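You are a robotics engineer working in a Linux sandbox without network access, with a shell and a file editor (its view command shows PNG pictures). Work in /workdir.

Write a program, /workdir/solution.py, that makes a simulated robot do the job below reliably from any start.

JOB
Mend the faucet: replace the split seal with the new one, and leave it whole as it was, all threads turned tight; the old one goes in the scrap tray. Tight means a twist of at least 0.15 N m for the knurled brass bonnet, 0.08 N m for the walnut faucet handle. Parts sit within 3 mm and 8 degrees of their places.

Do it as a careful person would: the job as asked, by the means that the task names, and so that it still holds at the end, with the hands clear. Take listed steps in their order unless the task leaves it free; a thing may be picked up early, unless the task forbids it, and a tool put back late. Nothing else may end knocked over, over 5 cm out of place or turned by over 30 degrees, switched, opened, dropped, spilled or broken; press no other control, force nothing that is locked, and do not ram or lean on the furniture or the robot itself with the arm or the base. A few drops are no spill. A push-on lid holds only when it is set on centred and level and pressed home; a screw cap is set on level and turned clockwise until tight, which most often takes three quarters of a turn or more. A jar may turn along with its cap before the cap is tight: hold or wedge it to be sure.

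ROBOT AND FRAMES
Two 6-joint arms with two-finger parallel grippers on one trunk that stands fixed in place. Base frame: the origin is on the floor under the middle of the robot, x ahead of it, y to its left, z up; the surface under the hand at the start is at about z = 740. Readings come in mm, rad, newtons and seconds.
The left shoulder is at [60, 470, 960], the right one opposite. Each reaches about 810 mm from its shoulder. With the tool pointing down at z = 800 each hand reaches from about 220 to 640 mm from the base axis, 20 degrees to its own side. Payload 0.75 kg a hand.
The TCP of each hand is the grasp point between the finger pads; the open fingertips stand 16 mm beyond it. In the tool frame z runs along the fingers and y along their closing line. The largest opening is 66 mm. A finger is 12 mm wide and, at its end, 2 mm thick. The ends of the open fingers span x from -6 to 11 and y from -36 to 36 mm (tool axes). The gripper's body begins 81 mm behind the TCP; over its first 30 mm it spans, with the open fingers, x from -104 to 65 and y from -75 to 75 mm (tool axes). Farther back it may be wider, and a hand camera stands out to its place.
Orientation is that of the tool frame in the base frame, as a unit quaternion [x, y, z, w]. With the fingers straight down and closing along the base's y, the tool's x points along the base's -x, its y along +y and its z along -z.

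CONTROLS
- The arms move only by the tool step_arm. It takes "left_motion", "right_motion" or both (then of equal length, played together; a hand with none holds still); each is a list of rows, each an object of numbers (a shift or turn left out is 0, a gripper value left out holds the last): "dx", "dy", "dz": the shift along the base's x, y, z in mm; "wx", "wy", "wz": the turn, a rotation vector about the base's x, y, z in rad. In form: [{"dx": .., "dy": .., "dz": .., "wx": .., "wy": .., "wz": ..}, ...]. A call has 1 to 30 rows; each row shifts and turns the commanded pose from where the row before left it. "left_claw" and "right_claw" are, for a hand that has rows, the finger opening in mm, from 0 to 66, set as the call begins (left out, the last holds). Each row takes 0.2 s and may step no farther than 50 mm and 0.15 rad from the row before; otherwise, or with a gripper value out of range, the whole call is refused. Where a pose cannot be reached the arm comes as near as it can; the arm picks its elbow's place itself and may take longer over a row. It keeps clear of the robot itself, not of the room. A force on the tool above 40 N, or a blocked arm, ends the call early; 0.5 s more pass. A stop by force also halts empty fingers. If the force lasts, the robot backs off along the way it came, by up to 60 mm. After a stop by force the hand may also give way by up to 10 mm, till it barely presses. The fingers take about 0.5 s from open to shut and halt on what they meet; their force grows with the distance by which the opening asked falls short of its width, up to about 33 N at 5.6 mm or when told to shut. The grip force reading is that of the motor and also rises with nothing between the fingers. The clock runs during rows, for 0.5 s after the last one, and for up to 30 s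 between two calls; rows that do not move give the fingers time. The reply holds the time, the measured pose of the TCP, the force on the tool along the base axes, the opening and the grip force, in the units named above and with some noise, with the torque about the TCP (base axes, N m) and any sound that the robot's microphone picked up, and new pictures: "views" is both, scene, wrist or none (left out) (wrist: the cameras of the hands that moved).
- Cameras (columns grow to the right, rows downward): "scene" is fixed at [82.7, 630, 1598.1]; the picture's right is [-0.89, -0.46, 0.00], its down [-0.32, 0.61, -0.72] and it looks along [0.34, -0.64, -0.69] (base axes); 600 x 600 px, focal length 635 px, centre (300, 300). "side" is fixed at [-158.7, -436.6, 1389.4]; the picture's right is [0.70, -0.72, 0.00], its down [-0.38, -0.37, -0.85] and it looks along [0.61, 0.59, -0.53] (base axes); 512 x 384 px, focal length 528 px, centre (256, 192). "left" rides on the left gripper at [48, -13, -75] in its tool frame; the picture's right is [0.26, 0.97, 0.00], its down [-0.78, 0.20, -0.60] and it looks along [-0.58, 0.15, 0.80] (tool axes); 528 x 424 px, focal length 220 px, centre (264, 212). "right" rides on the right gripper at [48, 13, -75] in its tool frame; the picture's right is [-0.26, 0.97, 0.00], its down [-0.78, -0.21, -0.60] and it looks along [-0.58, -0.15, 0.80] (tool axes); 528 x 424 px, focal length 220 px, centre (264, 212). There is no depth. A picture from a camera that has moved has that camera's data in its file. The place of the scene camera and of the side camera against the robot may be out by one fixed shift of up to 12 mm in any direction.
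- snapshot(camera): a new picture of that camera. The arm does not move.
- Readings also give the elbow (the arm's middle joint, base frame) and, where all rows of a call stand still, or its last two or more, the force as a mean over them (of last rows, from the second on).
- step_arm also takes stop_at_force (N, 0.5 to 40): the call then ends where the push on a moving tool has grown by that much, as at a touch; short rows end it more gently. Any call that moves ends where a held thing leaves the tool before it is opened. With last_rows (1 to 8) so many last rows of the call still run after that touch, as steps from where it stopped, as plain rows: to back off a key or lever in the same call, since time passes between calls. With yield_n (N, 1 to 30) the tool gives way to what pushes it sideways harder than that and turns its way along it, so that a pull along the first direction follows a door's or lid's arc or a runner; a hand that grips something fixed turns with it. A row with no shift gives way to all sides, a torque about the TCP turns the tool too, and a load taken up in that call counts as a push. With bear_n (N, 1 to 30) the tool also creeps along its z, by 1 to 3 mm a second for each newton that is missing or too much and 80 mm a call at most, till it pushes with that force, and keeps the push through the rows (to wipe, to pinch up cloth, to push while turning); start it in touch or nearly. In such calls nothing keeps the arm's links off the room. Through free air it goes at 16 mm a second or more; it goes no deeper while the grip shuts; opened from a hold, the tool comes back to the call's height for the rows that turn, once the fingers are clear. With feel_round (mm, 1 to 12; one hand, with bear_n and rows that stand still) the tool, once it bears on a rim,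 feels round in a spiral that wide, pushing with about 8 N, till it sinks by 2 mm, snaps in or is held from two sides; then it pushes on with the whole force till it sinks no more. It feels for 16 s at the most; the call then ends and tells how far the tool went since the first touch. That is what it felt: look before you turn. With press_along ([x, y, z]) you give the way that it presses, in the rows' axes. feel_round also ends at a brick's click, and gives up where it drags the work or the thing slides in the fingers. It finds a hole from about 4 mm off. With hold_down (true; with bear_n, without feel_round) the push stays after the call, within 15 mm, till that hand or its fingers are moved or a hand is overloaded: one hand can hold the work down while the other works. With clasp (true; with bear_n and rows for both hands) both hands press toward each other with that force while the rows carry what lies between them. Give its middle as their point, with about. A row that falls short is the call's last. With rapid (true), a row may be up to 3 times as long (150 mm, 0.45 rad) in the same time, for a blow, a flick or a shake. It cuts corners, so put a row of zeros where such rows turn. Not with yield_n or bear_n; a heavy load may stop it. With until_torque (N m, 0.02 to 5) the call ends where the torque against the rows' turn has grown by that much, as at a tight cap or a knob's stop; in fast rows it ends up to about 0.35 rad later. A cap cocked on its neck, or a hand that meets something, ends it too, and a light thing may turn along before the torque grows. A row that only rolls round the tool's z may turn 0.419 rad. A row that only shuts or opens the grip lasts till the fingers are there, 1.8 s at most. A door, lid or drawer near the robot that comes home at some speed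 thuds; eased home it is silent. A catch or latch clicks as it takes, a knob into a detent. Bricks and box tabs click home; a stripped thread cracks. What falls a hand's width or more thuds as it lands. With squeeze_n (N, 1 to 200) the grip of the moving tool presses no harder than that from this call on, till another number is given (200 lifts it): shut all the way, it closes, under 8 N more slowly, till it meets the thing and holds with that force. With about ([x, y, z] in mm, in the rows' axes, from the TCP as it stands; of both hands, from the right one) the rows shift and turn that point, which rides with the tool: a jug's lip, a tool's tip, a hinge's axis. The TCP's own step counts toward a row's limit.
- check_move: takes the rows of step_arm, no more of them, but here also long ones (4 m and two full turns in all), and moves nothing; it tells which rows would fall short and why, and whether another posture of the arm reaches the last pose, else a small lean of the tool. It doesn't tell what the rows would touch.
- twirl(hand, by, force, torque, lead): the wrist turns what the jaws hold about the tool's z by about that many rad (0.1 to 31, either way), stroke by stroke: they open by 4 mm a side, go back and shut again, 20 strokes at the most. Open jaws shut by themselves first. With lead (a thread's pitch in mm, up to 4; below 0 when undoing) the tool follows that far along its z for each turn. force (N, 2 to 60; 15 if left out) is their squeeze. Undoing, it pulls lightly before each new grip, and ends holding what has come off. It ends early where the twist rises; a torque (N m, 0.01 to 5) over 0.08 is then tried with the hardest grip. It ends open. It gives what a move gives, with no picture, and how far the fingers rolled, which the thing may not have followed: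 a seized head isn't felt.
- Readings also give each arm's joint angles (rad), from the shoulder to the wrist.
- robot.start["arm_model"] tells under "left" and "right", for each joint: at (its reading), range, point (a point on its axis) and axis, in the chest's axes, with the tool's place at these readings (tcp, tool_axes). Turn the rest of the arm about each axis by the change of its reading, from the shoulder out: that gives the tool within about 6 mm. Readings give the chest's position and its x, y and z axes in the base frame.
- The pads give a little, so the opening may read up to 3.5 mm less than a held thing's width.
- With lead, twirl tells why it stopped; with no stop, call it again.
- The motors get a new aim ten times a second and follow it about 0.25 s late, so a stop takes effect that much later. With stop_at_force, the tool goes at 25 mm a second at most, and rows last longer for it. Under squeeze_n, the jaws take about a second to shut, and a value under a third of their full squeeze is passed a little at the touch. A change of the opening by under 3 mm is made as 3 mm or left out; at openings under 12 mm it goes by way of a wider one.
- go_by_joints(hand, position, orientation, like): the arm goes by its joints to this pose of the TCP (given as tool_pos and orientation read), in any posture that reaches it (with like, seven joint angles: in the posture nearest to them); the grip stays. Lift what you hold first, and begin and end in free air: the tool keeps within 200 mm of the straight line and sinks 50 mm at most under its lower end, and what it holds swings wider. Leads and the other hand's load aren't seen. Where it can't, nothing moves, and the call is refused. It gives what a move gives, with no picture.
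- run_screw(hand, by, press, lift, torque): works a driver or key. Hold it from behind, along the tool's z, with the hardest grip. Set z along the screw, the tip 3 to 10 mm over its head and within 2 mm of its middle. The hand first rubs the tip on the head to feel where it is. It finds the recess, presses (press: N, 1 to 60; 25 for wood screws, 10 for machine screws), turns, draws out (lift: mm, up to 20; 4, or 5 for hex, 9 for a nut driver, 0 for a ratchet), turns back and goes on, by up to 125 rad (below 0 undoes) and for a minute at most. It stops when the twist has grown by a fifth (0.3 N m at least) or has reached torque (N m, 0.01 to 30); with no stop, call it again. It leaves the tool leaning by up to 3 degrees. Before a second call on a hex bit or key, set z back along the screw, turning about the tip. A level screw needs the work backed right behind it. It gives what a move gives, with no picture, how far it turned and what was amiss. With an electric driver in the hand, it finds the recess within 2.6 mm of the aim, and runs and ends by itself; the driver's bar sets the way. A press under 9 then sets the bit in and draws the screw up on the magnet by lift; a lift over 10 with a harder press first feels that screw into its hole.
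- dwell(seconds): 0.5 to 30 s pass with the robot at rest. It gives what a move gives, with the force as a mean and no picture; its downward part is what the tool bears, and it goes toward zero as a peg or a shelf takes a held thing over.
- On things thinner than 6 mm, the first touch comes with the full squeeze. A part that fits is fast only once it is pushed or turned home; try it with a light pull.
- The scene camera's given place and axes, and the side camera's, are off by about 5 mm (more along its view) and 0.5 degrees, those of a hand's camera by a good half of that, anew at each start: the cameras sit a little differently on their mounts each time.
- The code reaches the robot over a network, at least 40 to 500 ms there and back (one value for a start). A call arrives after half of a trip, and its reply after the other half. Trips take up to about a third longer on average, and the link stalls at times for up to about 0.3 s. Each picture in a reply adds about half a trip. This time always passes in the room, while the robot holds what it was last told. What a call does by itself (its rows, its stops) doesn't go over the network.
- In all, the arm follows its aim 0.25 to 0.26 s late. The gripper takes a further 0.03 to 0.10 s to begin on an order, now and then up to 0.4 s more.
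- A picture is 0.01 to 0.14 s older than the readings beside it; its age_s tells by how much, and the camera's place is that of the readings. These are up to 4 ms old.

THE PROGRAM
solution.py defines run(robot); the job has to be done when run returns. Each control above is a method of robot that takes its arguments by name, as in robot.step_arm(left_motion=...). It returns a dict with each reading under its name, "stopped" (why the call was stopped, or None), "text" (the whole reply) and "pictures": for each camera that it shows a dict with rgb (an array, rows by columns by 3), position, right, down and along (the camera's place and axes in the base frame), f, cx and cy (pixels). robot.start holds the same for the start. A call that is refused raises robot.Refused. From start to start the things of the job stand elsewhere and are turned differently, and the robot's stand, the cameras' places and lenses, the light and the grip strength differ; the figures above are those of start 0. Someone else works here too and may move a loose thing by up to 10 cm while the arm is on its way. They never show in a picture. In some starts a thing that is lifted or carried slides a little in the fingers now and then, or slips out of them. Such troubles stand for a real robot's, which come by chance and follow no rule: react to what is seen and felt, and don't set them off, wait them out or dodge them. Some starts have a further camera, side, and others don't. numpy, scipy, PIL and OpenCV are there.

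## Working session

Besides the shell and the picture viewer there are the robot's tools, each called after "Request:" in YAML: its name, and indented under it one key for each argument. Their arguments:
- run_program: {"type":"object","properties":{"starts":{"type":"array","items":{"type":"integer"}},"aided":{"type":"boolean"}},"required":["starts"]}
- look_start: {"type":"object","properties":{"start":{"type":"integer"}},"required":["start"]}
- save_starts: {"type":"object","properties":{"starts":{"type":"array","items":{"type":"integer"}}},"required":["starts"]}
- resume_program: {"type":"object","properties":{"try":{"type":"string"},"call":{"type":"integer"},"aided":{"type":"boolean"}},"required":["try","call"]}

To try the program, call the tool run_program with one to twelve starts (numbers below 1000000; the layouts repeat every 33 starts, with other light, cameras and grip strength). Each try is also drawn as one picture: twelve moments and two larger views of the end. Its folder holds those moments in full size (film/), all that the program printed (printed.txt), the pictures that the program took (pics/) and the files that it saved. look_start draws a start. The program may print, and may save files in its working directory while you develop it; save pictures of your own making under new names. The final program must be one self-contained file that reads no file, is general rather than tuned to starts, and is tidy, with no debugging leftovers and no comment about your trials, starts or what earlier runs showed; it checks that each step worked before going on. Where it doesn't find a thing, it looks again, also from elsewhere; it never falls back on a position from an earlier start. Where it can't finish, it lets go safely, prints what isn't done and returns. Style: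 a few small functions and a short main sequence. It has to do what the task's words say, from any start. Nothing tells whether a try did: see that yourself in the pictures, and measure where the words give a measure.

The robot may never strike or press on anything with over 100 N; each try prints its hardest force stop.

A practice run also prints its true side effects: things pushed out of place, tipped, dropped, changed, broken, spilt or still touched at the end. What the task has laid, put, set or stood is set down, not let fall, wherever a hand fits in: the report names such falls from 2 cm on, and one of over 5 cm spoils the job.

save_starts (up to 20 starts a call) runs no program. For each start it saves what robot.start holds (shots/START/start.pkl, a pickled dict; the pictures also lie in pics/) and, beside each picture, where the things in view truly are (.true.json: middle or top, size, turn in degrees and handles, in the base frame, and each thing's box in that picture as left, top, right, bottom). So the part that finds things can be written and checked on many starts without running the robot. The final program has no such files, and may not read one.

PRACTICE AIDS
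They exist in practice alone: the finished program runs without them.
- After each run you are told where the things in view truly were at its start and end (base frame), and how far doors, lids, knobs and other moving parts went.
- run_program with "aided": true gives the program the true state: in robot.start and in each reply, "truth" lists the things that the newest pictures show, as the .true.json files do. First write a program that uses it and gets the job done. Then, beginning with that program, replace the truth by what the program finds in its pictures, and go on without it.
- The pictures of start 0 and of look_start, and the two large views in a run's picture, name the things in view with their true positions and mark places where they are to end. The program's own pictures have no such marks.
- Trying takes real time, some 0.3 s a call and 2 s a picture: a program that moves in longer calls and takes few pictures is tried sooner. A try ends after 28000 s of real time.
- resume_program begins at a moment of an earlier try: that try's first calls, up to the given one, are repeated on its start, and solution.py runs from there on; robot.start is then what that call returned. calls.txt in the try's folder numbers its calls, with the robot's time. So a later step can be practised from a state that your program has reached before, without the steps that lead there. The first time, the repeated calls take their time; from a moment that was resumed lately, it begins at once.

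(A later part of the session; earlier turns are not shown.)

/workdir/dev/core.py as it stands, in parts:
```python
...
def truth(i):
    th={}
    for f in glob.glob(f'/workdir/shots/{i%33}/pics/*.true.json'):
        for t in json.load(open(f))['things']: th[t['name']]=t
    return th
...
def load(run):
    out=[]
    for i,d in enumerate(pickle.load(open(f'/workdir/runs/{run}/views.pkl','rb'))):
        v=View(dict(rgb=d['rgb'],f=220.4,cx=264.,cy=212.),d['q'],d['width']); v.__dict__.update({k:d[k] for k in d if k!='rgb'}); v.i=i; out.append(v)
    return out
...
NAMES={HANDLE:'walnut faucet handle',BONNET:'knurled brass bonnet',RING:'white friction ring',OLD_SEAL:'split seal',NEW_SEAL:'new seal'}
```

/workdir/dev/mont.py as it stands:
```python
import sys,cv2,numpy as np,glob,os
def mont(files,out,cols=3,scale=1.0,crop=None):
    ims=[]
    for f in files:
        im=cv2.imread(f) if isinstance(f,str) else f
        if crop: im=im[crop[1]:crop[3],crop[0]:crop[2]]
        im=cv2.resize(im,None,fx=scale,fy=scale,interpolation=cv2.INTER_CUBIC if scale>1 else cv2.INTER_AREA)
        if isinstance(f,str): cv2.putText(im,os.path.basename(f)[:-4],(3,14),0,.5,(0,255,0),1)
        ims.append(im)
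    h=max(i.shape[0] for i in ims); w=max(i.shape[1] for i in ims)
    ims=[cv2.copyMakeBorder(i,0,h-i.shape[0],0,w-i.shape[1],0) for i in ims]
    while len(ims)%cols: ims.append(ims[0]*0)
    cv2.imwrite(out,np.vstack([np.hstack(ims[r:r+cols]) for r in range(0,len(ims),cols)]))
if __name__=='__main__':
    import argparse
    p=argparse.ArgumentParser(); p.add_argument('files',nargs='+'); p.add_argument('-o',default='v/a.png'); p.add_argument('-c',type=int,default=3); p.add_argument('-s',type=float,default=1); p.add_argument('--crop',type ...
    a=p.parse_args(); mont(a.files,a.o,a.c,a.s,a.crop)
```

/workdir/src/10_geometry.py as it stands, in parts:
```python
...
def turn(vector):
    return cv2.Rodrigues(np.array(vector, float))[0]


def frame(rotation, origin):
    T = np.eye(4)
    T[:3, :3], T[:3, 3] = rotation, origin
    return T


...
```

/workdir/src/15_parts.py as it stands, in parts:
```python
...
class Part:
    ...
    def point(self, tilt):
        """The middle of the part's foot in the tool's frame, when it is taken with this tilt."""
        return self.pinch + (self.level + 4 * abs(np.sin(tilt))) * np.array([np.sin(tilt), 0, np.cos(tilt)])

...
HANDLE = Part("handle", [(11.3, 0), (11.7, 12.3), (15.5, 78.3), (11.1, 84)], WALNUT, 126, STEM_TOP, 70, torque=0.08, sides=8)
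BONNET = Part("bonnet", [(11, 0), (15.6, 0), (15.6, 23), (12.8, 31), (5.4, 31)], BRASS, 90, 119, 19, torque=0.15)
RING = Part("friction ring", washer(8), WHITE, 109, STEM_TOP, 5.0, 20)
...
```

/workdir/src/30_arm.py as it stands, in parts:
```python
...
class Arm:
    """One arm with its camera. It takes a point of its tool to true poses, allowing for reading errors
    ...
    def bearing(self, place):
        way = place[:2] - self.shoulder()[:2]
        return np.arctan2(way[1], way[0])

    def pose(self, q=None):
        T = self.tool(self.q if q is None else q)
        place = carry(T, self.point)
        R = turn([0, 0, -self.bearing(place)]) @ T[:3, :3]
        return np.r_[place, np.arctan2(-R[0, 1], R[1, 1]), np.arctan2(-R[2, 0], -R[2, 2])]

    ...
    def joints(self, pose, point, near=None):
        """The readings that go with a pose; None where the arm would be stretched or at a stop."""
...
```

```bash
cd /workdir && cat > dev/an15.py <<'EOF'
from core import *
class R:
    def __init__(s,i): s.start=pickle.load(open(f'/workdir/shots/{i}/start.pkl','rb'))
rad={}
for i in range(33):
    F0=np.array([*truth(i)[NAMES[HANDLE]]['centre'][:2],740]); rad.setdefault(int(round(np.hypot(F0[0]-60,F0[1]-470))),[]).append((i,F0))
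a=Arm(R(0),'left')
for r in sorted(rad):
    a.base=frame(np.eye(3),-rad[r][0][1]); print(r,rad[r][0][1][:2],[i for i,_ in rad[r]])
    if r<520: continue
    el=lambda p,pt:(lambda q: 0 if q is None else q[2])(a.joints(p,pt))
    for part in (HANDLE,BONNET,RING):
        print('  ',part.name[:6],' | '.join('%.2f/%.1f: %.2f %.2f'%(t,s,min(el((0,0,part.seat+8,y*s*bool(part.torque),t),part.point(t)) for y in(-1,1)),min(el((0,0,160,y*s*bool(part.torque),t),part.point(t)) for y in(-1,1))) for t,s in ((0,1.6),(.15,1),(.25,.9),(.35,.8),(.45,.8),(.55,.8))))
for p,part in (((0,0,146,0,0),RING),((0,0,126,.8,.45),HANDLE),((-120,60,0,1,0),RING),((-120,60,0,0,.3),RING)):
    q=a.joints(p,part.point(p[4])); a.point=part.point(p[4])
    if q is None: continue
    for s in(1,-1): print(p,(a.pose(q+np.array([-6,-17,-13,-12*s,21,-12])*1e-3)-a.pose(q))[:3]@turn([0,0,a.bearing(np.array(p))]))
EOF
python3 dev/an15.py
```

```text
485 [470. 210.] [9, 20]
509 [420. 110.] [1, 7, 13, 16, 28]
514 [370.  60.] [2, 3, 6, 8, 10, 14, 19, 23, 25, 29, 32]
546 [470. 110.] [0]
   handle 0.00/1.6: 0.82 0.71 | 0.15/1.0: 0.96 0.88 | 0.25/0.9: 1.08 1.01 | 0.35/0.8: 1.21 1.14 | 0.45/0.8: 1.29 1.23 | 0.55/0.8: 1.37 1.32
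   bonnet 0.00/1.6: 1.02 0.89 | 0.15/1.0: 1.14 1.03 | 0.25/0.9: 1.24 1.14 | 0.35/0.8: 1.35 1.26 | 0.45/0.8: 1.42 1.34 | 0.55/0.8: 1.49 1.42
   fricti 0.00/1.6: 0.97 0.87 | 0.15/1.0: 1.21 1.13 | 0.25/0.9: 1.35 1.28 | 0.35/0.8: 1.47 1.41 | 0.45/0.8: 1.58 1.52 | 0.55/0.8: 1.68 1.63
555 [370.  10.] [31]
   handle 0.00/1.6: 0.71 0.58 | 0.15/1.0: 0.88 0.79 | 0.25/0.9: 1.01 0.93 | 0.35/0.8: 1.15 1.08 | 0.45/0.8: 1.24 1.18 | 0.55/0.8: 1.32 1.27
   bonnet 0.00/1.6: 0.95 0.80 | 0.15/1.0: 1.08 0.96 | 0.25/0.9: 1.18 1.07 | 0.35/0.8: 1.29 1.20 | 0.45/0.8: 1.37 1.29 | 0.55/0.8: 1.44 1.37
   fricti 0.00/1.6: 0.89 0.78 | 0.15/1.0: 1.15 1.07 | 0.25/0.9: 1.29 1.22 | 0.35/0.8: 1.42 1.35 | 0.45/0.8: 1.53 1.48 | 0.55/0.8: 1.64 1.59
580 [470.  60.] [4, 5, 11, 15, 17, 18, 22, 24, 26, 27]
   handle 0.00/1.6: 0.00 0.00 | 0.15/1.0: 0.59 0.00 | 0.25/0.9: 0.79 0.68 | 0.35/0.8: 0.96 0.88 | 0.45/0.8: 1.07 1.00 | 0.55/0.8: 1.17 1.10
   bonnet 0.00/1.6: 0.68 0.00 | 0.15/1.0: 0.86 0.70 | 0.25/0.9: 0.99 0.86 | 0.35/0.8: 1.13 1.02 | 0.45/0.8: 1.22 1.12 | 0.55/0.8: 1.29 1.21
   fricti 0.00/1.6: 0.58 0.00 | 0.15/1.0: 0.95 0.85 | 0.25/0.9: 1.12 1.04 | 0.35/0.8: 1.27 1.20 | 0.45/0.8: 1.40 1.34 | 0.55/0.8: 1.51 1.46
584 [420.  10.] [12, 21, 30]
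   handle 0.00/1.6: 0.00 0.00 | 0.15/1.0: 0.51 0.00 | 0.25/0.9: 0.74 0.62 | 0.35/0.8: 0.92 0.84 | 0.45/0.8: 1.04 0.96 | 0.55/0.8: 1.14 1.07
   bonnet 0.00/1.6: 0.61 0.00 | 0.15/1.0: 0.81 0.64 | 0.25/0.9: 0.96 0.82 | 0.35/0.8: 1.10 0.99 | 0.45/0.8: 1.19 1.09 | 0.55/0.8: 1.27 1.18
   fricti 0.00/1.6: 0.50 0.00 | 0.15/1.0: 0.91 0.81 | 0.25/0.9: 1.09 1.01 | 0.35/0.8: 1.24 1.17 | 0.45/0.8: 1.37 1.31 | 0.55/0.8: 1.49 1.43
(0, 0, 126, 0.8, 0.45) [-0.02  7.39 14.3 ]
(0, 0, 126, 0.8, 0.45) [-0.88  1.51 12.61]
(-120, 60, 0, 1, 0) [ 4.29  4.92 10.97]
(-120, 60, 0, 1, 0) [ 4.38  0.82 11.03]
(-120, 60, 0, 0, 0.3) [ 4.9   4.03 10.06]
(-120, 60, 0, 0, 0.3) [ 4.91  1.75 10.06]
```

```bash
cd /workdir && grep -h ' find ' runs/017_start*/notes.txt | python3 -c "
import sys,re,numpy as np,collections
D=collections.defaultdict(list)
for l in sys.stdin:
    m=re.search(r'find (.*) guess .* score (\S+) \[(.*?)\] truly \[(.*?)\]',l)
    if not m: continue
    p,t=[np.array(x.split(),float) for x in (m[3],m[4])]
    D[m[1],np.hypot(*(p-t)[:2])<8].append((float(m[2]),round(float(np.hypot(*(p-t)[:2])),1)))
for k in sorted(D): print(k,sorted(D[k]) if k[1] else sorted(s for s,_ in D[k]))
"; grep -h 'free \|blue\| tray ' runs/017_start*/notes.txt | cut -d' ' -f2- | tr '\n' ';' | cut -c1-1800
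```

```text
('bonnet', np.True_) [(0.61, 0.3), (0.61, 1.3), (0.64, 0.2), (0.65, 0.2), (0.66, 0.6)]
('friction ring', np.True_) [(0.64, 1.0), (0.69, 0.1), (0.69, 0.4), (0.7, 0.5), (0.7, 0.6), (0.71, 0.4), (0.72, 2.1)]
('handle', np.True_) [(0.5, 0.9), (0.55, 0.4), (0.56, 0.3), (0.57, 0.6), (0.57, 0.6), (0.59, 0.8)]
('new seal', np.True_) [(0.66, 0.2), (0.69, 0.9), (0.7, 0.4), (0.72, 0.4), (0.72, 0.5), (0.72, 0.8), (0.73, 0.4), (0.73, 1.1), (0.74, 0.4), (0.74, 0.6), (0.74, 0.8), (0.75, 0.4), (0.75, 0.5), (0.76, 0.4), (0.76, 0.6), (0.77, 0.3), (0.78, 0.1), (0.78, 0.3)]
('split seal', np.False_) [0.0, 0.02, 0.1, 0.19, 0.26, 0.37, 0.37, 0.38, 0.39, 0.4]
('split seal', np.True_) [(0.56, 0.3), (0.56, 1.5), (0.57, 1.4), (0.57, 1.7), (0.59, 0.6), (0.62, 0.9), (0.65, 0.5), (0.65, 1.7), (0.68, 1.5)]
tray 1.01 [ -18. -132.] truly [ -19. -129.    0.];free 1.00;free 0.72;tray 1.00 [  -6. -252.] truly [  -6. -244.    0.];tray 1.01 [ -98. -188.] truly [ -98. -185.    0.];free 1.00;free 0.73;tray 1.02 [ -26. -212.] truly [ -26. -207.    0.];free 1.00;free 0.71;free 1.00;free 0.57;free 1.00;free 0.79;free 1.00;free 0.75;blue 0.89 0.00 truly [ -26. -207.    0.];tray 0.90 [ -26. -208.] truly [ -26. -207.    0.];blue 0.74 0.00 truly [ -26. -207.    0.];blue 0.87 0.00 truly [ -26. -207.    0.];tray 0.82 [ -26. -208.] truly [ -26. -207.    0.];blue 0.65 0.00 truly [ -26. -207.    0.];free 1.00;free 1.00;tray 1.02 [ -14. -196.] truly [ -17. -189.    0.];free 1.00;free 0.63;free 1.00;free 0.52;free 1.00;free 0.63;tray 0.97 [  62. -204.] truly [  56. -196.    0.];tray 1.01 [  10. -148.] truly [  15. -151.    0.];free 0.99;free 0.69;free 0.99;free 0.46;free 1.00;free 0.68;free 1.00;free 0.70;blue 0.91 0.00 truly [  15. -151.    0.];tray 0.84 [  18. -152.] truly [  15. -151.    0.];blue 0.72 0.00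 truly [  15. -151.    0.];blue 0.80 0.00 truly [  15. -151.    0.];tray 0.75 [  14. -152.] truly [  15. -151.    0.];blue 0.63 0.00 truly [  15. -151.    0.];free 1.00;free 0.97;tray 1.00 [   6. -252.] truly [   2. -243.    0.];free 1.00;free 0.70;
```

```bash
cd /workdir && ls src dev && wc -l src/* && cat src/10_geometry.py src/15_parts.py src/30_arm.py
```

```text
dev:
an1.py
an10.py
an11.py
an12.py
an13.py
an14.py
an15.py
an2.py
an3.py
an4.pkl
an4.py
an5.py
an6.py
an7.py
an8.py
an9.py
base.py
base2.py
calib.pkl
calib.py
core.py
debug.py
e1.py
e10.py
e2.py
e3.py
e4.py
e5.py
e6.py
e7.py
e8.py
e9.py
fing.py
gfit.pkl
gfit.py
kin.py
m1.py
m2.py
m3.py
m4.py
m5.py
m6.py
mock.py
mont.py
ortho.py
sub.py
t1.py
t2.py
t3.py
t4.py

src:
10_geometry.py
15_parts.py
20_edges.py
25_seeing.py
30_arm.py
40_faucet.py
50_table.py
60_handling.py
70_main.py
  108 src/10_geometry.py
   47 src/15_parts.py
   76 src/20_edges.py
   60 src/25_seeing.py
  153 src/30_arm.py
  170 src/40_faucet.py
  171 src/50_table.py
  322 src/60_handling.py
   96 src/70_main.py
 1203 total
"""Mend the faucet: take off handle, bonnet and friction ring, change the seal, build it up again.

Lengths are in mm and angles in rad. Places are given in the faucet's frame: the origin lies on the
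table under the stem, x points from the spout to the upright, z is up. A pose of a hand is
(x, y, z, yaw, tilt): yaw counts from the direction away from the shoulder, and tilt swings the
fingertips forward about their closing line, which so stays level.
"""
import copy
import functools

import cv2
import numpy as np
from scipy import ndimage
from scipy.optimize import least_squares
from scipy.spatial import cKDTree
from scipy.spatial.transform import Rotation

norm = np.linalg.norm
DOWN = np.diag([-1.0, 1.0, -1.0])
TIP = 16.0  # the fingertips stand this far beyond the TCP


class Trouble(Exception):
    """A step did not work."""


# ---------------------------------------------------------------- geometry

def turn(vector):
    return cv2.Rodrigues(np.array(vector, float))[0]


def frame(rotation, origin):
    T = np.eye(4)
    T[:3, :3], T[:3, 3] = rotation, origin
    return T


def shifted(six):
    return frame(turn(six[3:6]), six[:3])


def inverse(T):
    return frame(T[:3, :3].T, -T[:3, :3].T @ T[:3, 3])


def carry(T, points):
    return np.asarray(points, float) @ T[:3, :3].T + T[:3, 3]


def difference(A, B):
    """Shift and rotation vector that lead from frame A to frame B."""
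    return np.r_[B[:3, 3] - A[:3, 3], Rotation.from_matrix(B[:3, :3] @ A[:3, :3].T).as_rotvec()]


def squared_up(axes):
    u, _, v = np.linalg.svd(np.transpose(axes))
    return u @ v


def unit(vectors):
    return vectors / (norm(vectors, axis=-1, keepdims=True) + 1e-9)


def circle(count):
    angles = (np.arange(count) + 0.5) * 2 * np.pi / count
    return np.stack([np.cos(angles), np.sin(angles), 0 * angles], 1)


def grid(*axes):
    return np.stack(np.meshgrid(*axes, indexing="ij"), -1).astype(float)


class Chain:
    """Kinematics of one arm, as its readings tell them."""

    def __init__(self, start, hand):
        model = start["arm_model"][hand]
        used = [i for i, axis in enumerate(model["axis"]) if norm(axis) > 0.5]
        chest = np.array(start["chest position"], float)
        self.at = np.array(model["at"])[used]
        self.limits = np.array(model["range"])[used]
        self.points = np.array(model["point"])[used] + chest
        self.axes = unit(np.array(model["axis"])[used])
        self.home = frame(squared_up(model["tool_axes"]), model["tcp"] + chest)

    def forward(self, q, jacobian=False):
        R, t, axes, points = np.eye(3), np.zeros(3), [], []
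        for axis, point, angle in zip(self.axes, self.points, q - self.at):
            axes.append(R @ axis)
            points.append(R @ point + t)
            R = R @ turn(axis * angle)
            t = points[-1] - R @ point
        T = frame(R, t) @ self.home
        if jacobian:
            return T, np.c_[np.cross(axes, T[:3, 3] - points), axes].T
        return T

    def solve(self, T, q):
        """The joint angles near q that give the frame T; None where it is out of reach."""
        for _ in range(25):
            here, J = self.forward(q, True)
            step = np.linalg.lstsq(J, difference(here, T), rcond=None)[0]
            q = q + step * min(1.0, 0.4 / (np.abs(step).max() + 1e-12))
            if np.abs(step).max() < 1e-4:
                return q
        return None


# ---------------------------------------------------------------- the parts

class Part:
    """A round part: its outline as (radius, height), its colour against the table, its height on the
    faucet, the height at which it meets the stem, and where and how hard the fingers take it."""

    def __init__(self, name, profile, colour, seat, entry, level, force=200, torque=0.0, sides=24):
        self.name, self.sides = name, sides
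        self.radius, self.height = np.max(profile, 0)
        self.profile = [(0, 0)] + profile + [(0, self.height)]
        self.colour, self.seat, self.entry = np.array(colour, np.float32), seat, entry
        self.level, self.force, self.torque = level, force, torque
        self.pinch = np.array((0.5, 0, 4) if torque else (3.5, 0, 13))
        self.opening = 2 * self.radius + 18

    def point(self, tilt):
        """The middle of the part's foot in the tool's frame, when it is taken with this tilt."""
        return self.pinch + (self.level + 4 * abs(np.sin(tilt))) * np.array([np.sin(tilt), 0, np.cos(tilt)])

    def spread(self, aside, up=0.0, lean=0.0):
        """How far a fit may shift and turn the part."""
        return np.array([aside, aside, up, lean, lean, 0.3 * (self.sides < 24)])

    def fills(self, width):
        return 2 * self.radius - 8 < width < 2 * self.radius + 3


def washer(height):
    return [(5.4, 0), (9.7, 0), (9.7, height), (5.4, height)]


# Colours are (middle, spread) of lightness, red over green and green over blue, less those of the table.
WALNUT = (-0.9, 0.1, 0.0), (0.42, 0.1, 0.17)
BRASS = (-0.3, 0.08, 0.5), (0.7, 0.2, 0.25)
WHITE = (0.0, -0.22, -0.3), (0.55, 0.11, 0.15)
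BLACK = (-1.2, -0.15, -0.24), (0.5, 0.15, 0.2)
RED = (-0.6, 0.55, -0.12), (0.7, 0.25, 0.25)
BLUE = (-0.5, -0.6, -0.7), (0.6, 0.25, 0.3)

STEM_TOP, PITCH, THREAD = 142.0, 1.6, 5.0
HANDLE = Part("handle", [(11.3, 0), (11.7, 12.3), (15.5, 78.3), (11.1, 84)], WALNUT, 126, STEM_TOP, 70, torque=0.08, sides=8)
BONNET = Part("bonnet", [(11, 0), (15.6, 0), (15.6, 23), (12.8, 31), (5.4, 31)], BRASS, 90, 119, 19, torque=0.15)
RING = Part("friction ring", washer(8), WHITE, 109, STEM_TOP, 5.0, 20)
OLD_SEAL = Part("split seal", washer(9), BLACK, 100, STEM_TOP, 4.7, 8)
NEW_SEAL = Part("new seal", washer(9), RED, 100, STEM_TOP, 4.7, 8)



# ---------------------------------------------------------------- an arm

# Errors of the readings: base shift and turn, offsets of joints 2 to 6, camera shift and turn, edge bias.
ERROR_SPREAD = np.r_[40, 40, 20, 0.006, 0.006, 0.05, 0.012, 0.012, 0.06, 0.04, 0.07, 4, 4, 5, [0.005] * 3, 0.15]
# How far the command has to lead each joint to move it backward or forward, against weight and friction.
USUAL_LEAD = np.array([[-1, -31, -14, -2.5, -4, -4], [1, -4, -3, 2.5, 5, 4]]) * 1e-3
FINGERTIPS = np.array([3.5, 0, TIP])
UP = np.array([0, 0, 1.0, 0, 0])


class Arm:
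    """One arm with its camera. It takes a point of its tool to true poses, allowing for reading errors
    and joint friction. That point is the foot of the part that it holds or is about to take."""

    def __init__(self, robot, hand):
        self.robot, self.hand, self.side = robot, hand, 1 if hand == "left" else -1
        self.chain = Chain(robot.start, hand)
        self.base = frame(np.eye(3), [0, 0, -740.0])
        self.errors, self.lead = np.zeros(len(ERROR_SPREAD)), USUAL_LEAD.copy()
        self.read(robot.start)
        self.mount = inverse(self.chain.forward(self.q)) @ self.stated(robot.start["pictures"][hand])
        self.aim, self.goal, self.way, self.unsure = self.q, self.q, np.ones(6, int), True
        self.point, self.held, self.upright = FINGERTIPS, None, 0.0
        self.plate_views, self.finger_view = [], None

    @staticmethod
    def stated(picture):
        return frame(squared_up([picture["right"], picture["down"], picture["along"]]), picture["position"])

    def read(self, reply):
        turned = Rotation.from_quat(reply[self.hand + "_orientation"]).as_matrix()
        guess = np.delete(reply[self.hand + "_joint angles"], 2)
        q = self.chain.solve(frame(turned, reply[self.hand + "_tool_pos"]), guess)
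        self.q, self.stopped = guess if q is None else q, reply.get("stopped")
        self.width, self.twist = reply[self.hand + "_width"], -turned[:, 2] @ reply[self.hand + "_wrist_torque"]
        self.reply = reply #D

    def tool(self, q, errors=None):
        """Where the tool truly is at the readings q."""
        e = self.errors if errors is None else errors
        return shifted(e[:6]) @ self.base @ self.chain.forward(q + np.r_[0, e[6:11]])

    def camera_mount(self, errors=None):
        e = self.errors if errors is None else errors
        return frame(self.mount[:3, :3] @ turn(e[14:17]), self.mount[:3, 3] + e[11:14])

    def shoulder(self):
        return carry(shifted(self.errors[:6]) @ self.base, self.chain.points[1])

    def bearing(self, place):
        way = place[:2] - self.shoulder()[:2]
        return np.arctan2(way[1], way[0])

    def pose(self, q=None):
        T = self.tool(self.q if q is None else q)
        place = carry(T, self.point)
        R = turn([0, 0, -self.bearing(place)]) @ T[:3, :3]
        return np.r_[place, np.arctan2(-R[0, 1], R[1, 1]), np.arctan2(-R[2, 0], -R[2, 2])]

    def frame_of(self, pose, point):
        """The tool's frame that puts the given point of the tool at the pose."""
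        R = turn([0, 0, self.bearing(pose) + pose[3]]) @ turn([0, -pose[4], 0]) @ DOWN
        return frame(R, pose[:3] - R @ point)

    def joints(self, pose, point, near=None):
        """The readings that go with a pose; None where the arm would be stretched or at a stop."""
        offsets = np.r_[0, self.errors[6:11]]
        T = inverse(shifted(self.errors[:6]) @ self.base) @ self.frame_of(np.array(pose, float), point)
        if near is None:
            way = T[:2, 3] - self.chain.points[0, :2]
            near = np.array([-self.side * np.arctan2(way[1], way[0]), 0.3, 1.5, 0, 1.2, self.side * pose[3]])
        q = self.chain.solve(T, near + offsets)
        if q is None:
            return None
        q, (low, high) = q - offsets, self.chain.limits.T
        return q if q[2] > 0.5 and q[4] > 0.2 and (q > low + 0.08).all() and (q < high - 0.08).all() else None

    def reaches(self, pose, point=None):
        return self.joints(pose, self.point if point is None else point) is not None

    def jump(self, pose):
        """Go by the joints through free air. After this the command is known exactly."""
        goal = self.joints(pose, self.point)
        aim = goal + self.lead.mean(0)
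        T = self.chain.forward(aim)
        self.read(self.robot.go_by_joints(
            hand=self.hand, position=T[:3, 3].tolist(), like=np.insert(aim, 2, 0).tolist(),
            orientation=Rotation.from_matrix(T[:3, :3]).as_quat().tolist()))
        self.goal, self.aim, self.unsure = goal, aim, bool(self.stopped)

    def play(self, aims, **options):
        """Command a series of joint angles."""
        frames = [self.chain.forward(aim) for aim in [self.aim] + aims]
        rows = []
        for a, b in zip(frames, frames[1:]):
            step = difference(a, b)
            count = int(max(norm(step[:3]) / 48, norm(step[3:]) / 0.145)) + 1
            rows += [dict(zip(("dx", "dy", "dz", "wx", "wy", "wz"), (step / count).tolist()))] * count
        self.aim = aims[-1]
        for first in range(0, len(rows), 30):
            self.read(self.robot.step_arm(**{self.hand + "_motion": rows[first:first + 30]}, **options))
            if self.stopped:
                note('STOP', self.stopped, self.pose(), self.width, '|', self.reply['text'][:260].replace('\n', ' ')) #D
                self.goal, self.aim, self.unsure = self.q, self.q + self.lead[1] * [0, 1, 1, 0, 0, 0], True
                if "until_torque" not in options:
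                    raise Trouble("the %s arm was stopped (%s)" % (self.hand, self.stopped))
                return

    def move(self, *poses, learn=0.3, step=25.0, **options):
        """Go straight from pose to pose. Gives by how much the last one was missed, and learns from that."""
        start, goal, turned, way, aims = self.pose(self.goal), self.goal, self.goal, self.way, []
        for pose in np.array(poses, float):
            count = int(max(norm((pose - start)[:3]) / step, norm((pose - start)[3:]) / 0.13)) + 1
            for between in np.linspace(start, pose, count + 1)[1:]:
                goal = self.joints(between, self.point, goal)
                if goal is None:
                    raise Trouble("the %s arm does not reach that far" % self.hand)
                moving = np.abs(goal - turned) > 0.001
                way, turned = np.where(moving, goal > turned, way), np.where(moving, goal, turned)
                aims.append(goal + np.choose(way, self.lead))
            start = pose
        self.goal, self.way = goal, way
        self.play(aims + aims[-1:], **options)
        miss = pose[:3] - self.pose()[:3]
        J = self.chain.forward(goal, True)[1]
        wanted = np.r_[(learn * miss) @ self.base[:3, :3], np.zeros(9)]
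        self.lead[way, range(6)] += np.linalg.lstsq(np.r_[J[:3], 80 * J[3:], 40 * np.eye(6)], wanted, rcond=None)[0]
        self.lead = np.clip(self.lead, USUAL_LEAD - 0.016, USUAL_LEAD + 0.016)
        note('move', self.hand[0], pose, 'miss', miss, 'way', ''.join(map(str, way)), 'dq', (goal - self.q) * 1e3, 'Fz', self.reply[self.hand + '_ft_force'][2], 'tw', self.twist, 'w', self.width) #D
        return miss

    def approach(self, pose, within=0.6):
        """Come down to a pose, always from the same side, till it is met."""
        aside = np.r_[turn([0, 0, self.bearing(pose)]) @ [2.5, 3, 12], 0, 0]
        for _ in range(5):
            miss = self.move(pose + aside, pose + 4 * UP, pose, learn=0.8, step=8)
            if norm(miss * [1, 1, 0.5]) < within:
                break
        note('approach', _ + 1, miss, 'lead', self.lead[0] * 1e3, self.lead[1] * 1e3) #D

    def claw(self, opening, force=200):
        self.play([self.aim] * (2 if opening else 6), squeeze_n=force, **{self.hand + "_claw": float(opening)})
        note('claw', opening, force, 'w', self.width, self.reply[self.hand + '_grasp_force']) #D

    def look(self):
        picture = self.robot.snapshot(camera=self.hand)["pictures"][self.hand]
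        q = self.chain.solve(self.stated(picture) @ inverse(self.mount), self.q)
        view = View(picture, self.q if q is None else q, self.width)
        view.pose = self.tool(view.q) @ self.camera_mount()
        keep(self, view) #D
        return view
```

```bash
cd /workdir && cat src/60_handling.py src/70_main.py
```

```text
# ---------------------------------------------------------------- getting about

ANY_TILT = (0, 0.12, -0.12, 0.25, -0.25, 0.38, -0.38, 0.5, 0.6, 0.7)


class Job:
    """Both arms, the one of them that is at work, and the table."""

    def __init__(self, robot):
        self.left, self.right, self.table = Arm(robot, "left"), Arm(robot, "right"), None
        self.arm = self.left

    def other(self, arm):
        return self.right if arm is self.left else self.left


def within_reach(arm, pose):
    """The pose, drawn toward the middle of the arm's reach as far as it has to be."""
    pose = np.array(pose, float)
    for _ in range(40):
        way = pose[:2] - arm.shoulder()[:2]
        outward = np.r_[6 * unit(way) * np.sign(norm(way) - 380), 0, 0, 0]
        if arm.reaches(pose + outward):
            break
        pose = (pose - outward) * [1, 1, 1, 0.99, 0.99]
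    return pose


def travel(job, pose):
    """Go to a pose by way of a height that clears the faucet."""
    arm = job.arm
    height = max([STEM_TOP] + [z + part.height for part, z in job.table.stem.items()]) + 18

    def go(*corners):
        way = [between for a, b in zip((arm.pose(arm.goal),) + corners, corners)
               for between in np.linspace(a, b, int(max(norm((b - a)[:3]) / 45, abs(b - a)[3] / 0.26)) + 2)[1:]]
        arm.move(*[within_reach(arm, between) for between in way[:-1]], way[-1], learn=0.3 * (not arm.unsure))
    here = arm.pose(arm.goal)
    ends = [p + max(height - p[2], 0) * UP for p in (here, pose)]
    if arm.unsure:
        go(within_reach(arm, ends[0]))
        arm.jump(arm.pose(arm.goal))
        go(ends[1], pose)
    elif norm((pose - here)[:2]) > 25 or abs(pose - here)[3] > 0.5:
        go(*ends, pose)
    else:
        go(pose)


def rest(job):
    arm = job.arm
    arm.point = FINGERTIPS
    travel(job, np.r_[arm.shoulder()[:2] + [200, -70 * arm.side], 300, 0, 0])


def use(job, arm):
    """Hand the work to an arm. The other one gets out of its way."""
    if job.arm is not arm:
        rest(job)
        job.arm = arm
    if arm.finger_view is None:
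        tag('survey') #D
        job.table.add(calibrate(arm))


def seek(job, name, find):
    """Look from one place after another till find(pictures) gives something."""
    tag('seek ' + name) #D
    for arm in [job.arm] if job.arm.held else [job.arm, job.other(job.arm)]:
        use(job, arm)
        for reach, bearing, yaw in ((380, 1.1, 0), (260, 1.3, 0), (330, 0.5, 0), (500, 1.1, 1.6), (500, 0.6, -1.6), (300, -0.2, 0)):
            place = arm.shoulder() + turn([0, 0, -bearing * arm.side]) @ [reach, 0, 20]
            travel(job, within_reach(arm, [*place, yaw * arm.side, 0]))
            found = find(job.table.add([arm.look()]))
            if found is not None:
                return found
    raise Trouble("the %s is nowhere to be seen" % name)


# ---------------------------------------------------------------- taking and leaving

def grip(arm, part, foot):
    """Shut the fingers on a part whose foot is at this place, and work with that foot from now on."""
    arm.point, arm.upright = carry(inverse(arm.tool(arm.q)), foot) * [1, 0, 1], arm.pose()[4]
    arm.claw(0, part.force)
    if not part.fills(arm.width):
        raise Trouble("the fingers missed the " + part.name)


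def check_hold(arm, view):
    """See how the part sits in the fingers. Tells whether it has shifted, and then works with its new foot."""
    part, tool = arm.held, arm.tool(view.q)
    guess = tool @ frame(DOWN @ turn([0, arm.upright, 0]), arm.point)
    stay = fit_part(view, part, guess, part.spread(1, 1.5, 0.02) * [1, 0.4, 1, 1, 1, 1])
    moved = fit_part(view, part, guess, part.spread(3, 4, 0.2) * [1, 0.15, 1, 0.1, 1, 1])
    for _n, (_s, _T) in (('stay', stay), ('moved', moved)): _D = inverse(guess) @ _T; note('hold', part.name, _n, _s, _D[:3, 3], 'lean', np.degrees(np.arctan2(_D[0, 2], _D[2, 2])), 'at', _T[:3, 3], 'truly', true_at(part)) #D
    if not part.fills(arm.width) or max(stay[0], moved[0]) < 0.6 * SURE:
        raise Trouble("the %s does not show in the fingers" % part.name)
    if moved[0] < 1.12 * stay[0]:
        return False
    note('SHIFTED') #D
    T = inverse(tool) @ moved[1]
    arm.point, arm.upright = T[:3, 3] * [1, 0, 1], np.arctan2(-T[0, 2], -T[2, 2])
    return True


def let_go(arm, part):
    """Open the fingers and lift them off the part."""
    arm.claw(part.opening)
    arm.held = None
    arm.move(within_reach(arm, arm.pose(arm.goal) + 48 * UP), learn=0.3 * (not arm.unsure))


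def sight(job, part, allowed):
    """See where the part stands. It may be no farther than allowed from where it was thought to be."""
    was = job.table.places[part]
    place = job.table.find(job.table.add([job.arm.look()]), part)
    if place is None or norm(place - was) > allowed:
        raise Trouble("the %s is not where it was" % part.name)
    return place


def pick_up(job, part, arm, tilts):
    """Take a part from the table: with this arm at one of the tilts if that can be done, else in any way."""
    table = job.table
    if part not in table.places:
        seek(job, part.name, lambda views: table.find(views, part))
    nearest = sorted((job.left, job.right), key=lambda a: norm(a.shoulder() - table.places[part]))
    for arm, tilts in [(arm, tilts)] + [(a, ANY_TILT) for a in nearest]:
        if arm is job.right and arm.finger_view is None:
            use(job, arm)
        pose = plan(arm, table.places[part], tilts, part.point, part.opening, table.obstacles(but=part))
        if pose is not None:
            break
    else:
        del table.places[part]
        raise Trouble("no hand gets at the " + part.name)
    use(job, arm)
    tag('pick ' + part.name) #D
    arm.claw(part.opening)
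    arm.point = part.point(pose[4])
    travel(job, pose + 50 * UP)
    pose[:3] = sight(job, part, 15)
    arm.approach(pose, 1.0)
    grip(arm, part, sight(job, part, 3.5))
    arm.held = part
    table.votes[near(table.places.pop(part), 24)] = 2
    arm.move(arm.pose(arm.goal) + 30 * UP)
    check_hold(arm, arm.look())


def lower(job, place, tilts, still_free):
    """Set the held part down at a place, after still_free(picture) has had a last look at it."""
    arm, part = job.arm, job.arm.held
    pose = plan(arm, place, tilts, lambda _: arm.point, part.opening, job.table.obstacles())
    if pose is None:
        raise Trouble("the %s hand cannot set the %s down there" % (arm.hand, part.name))
    for height in (110, 30):
        travel(job, within_reach(arm, pose + height * UP))
        view = arm.look()
        if not still_free(view):
            raise Trouble("the place for the %s has changed" % part.name)
        upright = arm.upright
        if check_hold(arm, view) and abs(arm.upright - upright) > 0.07:
            raise Trouble("the %s has turned in the fingers" % part.name)
    pose[2] += part.radius * abs(np.sin(pose[4] - arm.upright))
    arm.move(pose + 9 * UP, learn=0.6, step=8)
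    arm.move(pose - 1.5 * UP, learn=0, step=3)
    note('set', part.name, arm.pose(), 'truly', true_at(part)) #D
    let_go(arm, part)
    job.table.places[part] = place
    return job.table.find([arm.look()], part)


def set_down(job, next_user):
    """Stand the held part on the table, where the next user (arm, tilts) can take it."""
    arm, table, part = job.arm, job.table, job.arm.held
    tag('set ' + part.name) #D
    spot = free_spot(table, part, [(arm, [arm.upright]), next_user])

    def still_free(view):
        share = from_above(view, is_wood(tones(view)), 0)[near(spot, 18)].mean()
        note('free', share) #D
        if share < 0.8 and arm.pose()[2] > 80:
            table.votes[near(spot, 26)] = -9
            return False
        return True
    lower(job, spot, [arm.upright], still_free)


def fetch(job, part, arm, tilts):
    """Get a part into this hand at one of the tilts, by way of the table if it has to change hands or grip."""
    for _ in range(3):
        if part in job.table.stem:
            take_off(job, part)
        elif job.arm.held is not part:
            pick_up(job, part, arm, tilts)
        if job.arm is arm and min(tilts) - 0.04 < arm.upright < max(tilts) + 0.04:
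            return
        set_down(job, (arm, tilts))
    raise Trouble("the %s does not come into the %s hand" % (part.name, arm.hand))


# ---------------------------------------------------------------- on the stem

def stance(arm, part):
    """The least tilt at which the hand can work a part on the stem, and how far it can then turn it each way."""
    for tilt, span in [(0, 1.6), (0.07, 1.3), (0.14, 1.1), (0.21, 1.0), (0.28, 0.9), (0.35, 0.8)]:
        poses = [(3, -3, STEM_TOP + 22, 0, tilt)] + [(0, 0, part.seat + 18, yaw, tilt) for yaw in (-span, span) if part.torque]
        if all(arm.reaches(pose, part.point(tilt)) for pose in poses):
            return tilt, span
    raise Trouble("the faucet is out of reach")


def on_stem(view, part):
    """The height at which the picture shows a part on the stem, or None."""
    fits = [fit_part(view, part, frame(np.eye(3), [0, 0, z]), part.spread(0.6, 2.5, 0.02 if z == part.seat else 0.12))
            for z in np.arange(part.seat, part.entry - 1, 7.0)]
    score, T = max(fits, key=lambda fit: fit[0])
    note('on stem', part.name, np.array([f[0] * 100 for f in fits]), T[:3, 3], 'truly', true_at(part)) #D
    return T[2, 3] if score > SURE else None


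def slide(arm, end):
    """Take the held part along the stem to a height, with a wiggle where it sticks. Gives the height reached."""
    pose = np.r_[0, 0, arm.pose()[2], 0, arm.upright]
    for pose[2] in np.linspace(pose[2], end, int(abs(end - pose[2]) / 5.5) + 2)[1:]:
        if abs(arm.move(pose, learn=np.array([0.4, 0.4, 0]), step=3)[2]) > 3.5:
            note('WIGGLE') #D
            round_about = [pose + np.r_[1.2 * c[:2], 0, 0.25 * c[0], 0] for c in circle(6)]
            if abs(arm.move(*round_about, pose, learn=0)[2]) > 3.5:
                break
    return arm.pose()[2]


def unscrew(arm, part, height, tilt, span):
    """Turn a part back, stroke by stroke, till it comes up with the hand."""
    for _ in range(int(18 / span)):
        arm.point = part.point(tilt)
        arm.move((0, 0, height + 6, -span, tilt), (0, 0, height, -span, tilt), learn=0.4)
        grip(arm, part, (0, 0, height))
        height = min(height + PITCH * span / np.pi, part.seat + THREAD)
        if arm.move((0, 0, height, span, tilt), (0, 0, height + 11, span, tilt), learn=0)[2] < 5:
            return
        arm.move((0, 0, height + 1, span, tilt), learn=0)
        arm.claw(part.opening)
    raise Trouble("the %s does not come loose" % part.name)


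def tighten(arm, part):
    """Screw the held part down, stroke by stroke, till the wrist feels more than the twist that it needs."""
    tilt, span = arm.upright, stance(arm, part)[1]
    tag('screw ' + part.name) #D
    for _ in range(int(18 / span)):
        height = arm.pose()[2]
        arm.move((0, 0, height - 2.5, -span, tilt), learn=0, until_torque=part.torque)
        for _ in range(8 if arm.stopped else 0):
            pose = np.r_[0, 0, arm.pose()[2], arm.pose(arm.goal)[3] - 0.07, tilt]
            if not arm.reaches(pose):
                break
            arm.move(pose, learn=0)
            if -arm.twist > part.torque + 0.14:
                return
        height = arm.pose()[2]
        arm.claw(part.opening)
        arm.move((0, 0, height + 6, span, tilt), (0, 0, height, span, tilt), learn=0.4)
        grip(arm, part, (0, 0, height))
    raise Trouble("the %s does not get tight" % part.name)


def take_off(job, part):
    """Take the topmost part off the stem."""
    arm, table = job.left, job.table
    use(job, arm)
    tag('take ' + part.name) #D
    tilt, span = stance(arm, part)
    note('stance', tilt, span) #D
    arm.claw(part.opening)
    arm.point = part.point(tilt)
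    travel(job, np.array([0, 0, min(table.stem[part] + 45, STEM_TOP + 22), 0, tilt]))
    view = arm.look()
    learn_from(arm, view)
    height = on_stem(view, part)
    if height is None:
        del table.stem[part]
        raise Trouble("the %s is not on the stem" % part.name)
    height = part.seat if height < part.seat + 2.5 else height
    if part.torque:
        arm.move((0, 0, height + 6, 0, tilt))
        unscrew(arm, part, height, tilt, span)
    else:
        arm.approach(np.array([0, 0, height, 0, tilt]))
        arm.look() #D
        grip(arm, part, (0, 0, height))
    if slide(arm, STEM_TOP + 12) < STEM_TOP + 4 or not part.fills(arm.width):
        raise Trouble("the %s sticks on the stem" % part.name)
    arm.held = part
    del table.stem[part]
    check_hold(arm, arm.look())


def put_on(job, part):
    """Bring the held part over the stem and slide it down."""
    arm = job.left
    tag('put ' + part.name) #D
    travel(job, np.array([0, 0, STEM_TOP + 16, 0, arm.upright]))
    view = arm.look()
    learn_from(arm, view)
    if not check_hold(arm, view):
        arm.approach(np.array([0, 0, part.entry + 4, 0, arm.upright]))
        if not check_hold(arm, arm.look()):
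            seat = part.seat + THREAD * bool(part.torque)
            if slide(arm, seat - 2) < seat + 4:
                arm.held, job.table.stem[part] = None, seat
                return
            arm.look() #D
            slide(arm, STEM_TOP + 12)
            check_hold(arm, arm.look())
            raise Trouble("the %s does not go down the stem" % part.name)
    raise Trouble("the %s has shifted in the fingers" % part.name)


# ---------------------------------------------------------------- the steps of the job

def survey(job):
    """Find the faucet, the tray and the new seal."""
    tag('survey') #D
    job.right.jump([250, -400, 304, 0, 0])
    job.left.jump([280, 170, 324, 0.3, 0])
    first = find_faucet(job.left, job.right)
    views = calibrate(job.left) + [first]
    job.table = Table(views, job.left.shoulder())
    job.table.find(views, NEW_SEAL)


def mounting_tilts(job, part):
    tilt = stance(job.left, part)[0]
    return [tilt] if part.torque else [tilt, tilt + 0.1, tilt + 0.2]


def park(job, part):
    """Take a part off the faucet and stand it on the table."""
    if part in job.table.stem:
        take_off(job, part)
    if job.arm.held is part:
        set_down(job, (job.left, mounting_tilts(job, part)))


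def discard(job, part):
    """Take a part off the faucet and lay it in the tray."""
    table = job.table
    if table.tray is None:
        table.tray = seek(job, "tray", find_tray)
    place, obstacles = table.tray[:3, 3], table.obstacles(but=part)
    arm = job.left if plan(job.left, place, ANY_TILT, part.point, part.opening, obstacles) is not None else job.right
    fetch(job, part, arm, ANY_TILT)
    tag('discard') #D

    def still_there(view):
        blue, wood = [from_above(view, image, TRAY_FLOOR)[near(place, 30)].mean() for image in (likeness(view, BLUE), is_wood(tones(view)))]
        note('blue', blue, wood, 'truly', true_at('scrap tray')) #D
        seen = find_tray([view]) if arm.pose()[2] > 80 else table.tray
        table.tray = seen if blue > 0.3 and wood < 0.03 or seen is not table.tray else None
        return table.tray is not None and norm(table.tray[:3, 3] - place) < 18
    seen = lower(job, place, ANY_TILT, still_there)
    if seen is None or not table.tray_cells(-4)[near(seen, 5)].all():
        raise Trouble("the %s does not show in the tray" % part.name)


def mount(job, part):
    """Put a part on the faucet, turn it tight if it has a thread, and see that it sits at its place."""
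    arm = job.left
    fetch(job, part, arm, mounting_tilts(job, part))
    put_on(job, part)
    if part.torque:
        tighten(arm, part)
    let_go(arm, part)
    tag('on ' + part.name) #D
    height = on_stem(arm.look(), part)
    if height is None or height > part.seat + 2.5:
        raise Trouble("the %s does not sit at its place" % part.name)
    job.table.stem[part] = part.seat


def regroup(job):
    """After a step went wrong: note a part that has slipped out, and free the fingers if they hold none."""
    arm = job.arm
    if arm.held and not arm.held.fills(arm.width):
        arm.held = None
    if not arm.held:
        arm.claw(max(arm.width + 12, 38) if arm.width < 36 else arm.width)
        arm.move(within_reach(arm, arm.pose(arm.goal) + 30 * UP), learn=0)


def persist(job, step, part, tries=6):
    for _ in range(tries):
        try:
            return step(job, part)
        except Trouble as trouble:
            print("Trying again:", trouble)
            note('TROUBLE', trouble, 'truly', true_at(part)) #D
            regroup(job)
    raise Trouble("giving up on the " + part.name)


STEPS = [(park, HANDLE), (park, BONNET), (park, RING), (discard, OLD_SEAL),
         (mount, NEW_SEAL), (mount, RING), (mount, BONNET), (mount, HANDLE)]


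def run(robot):
    job = Job(robot)
    survey(job)
    for step, part in STEPS:
        persist(job, step, part)
    rest(job)
    print("The faucet is mended.")
```

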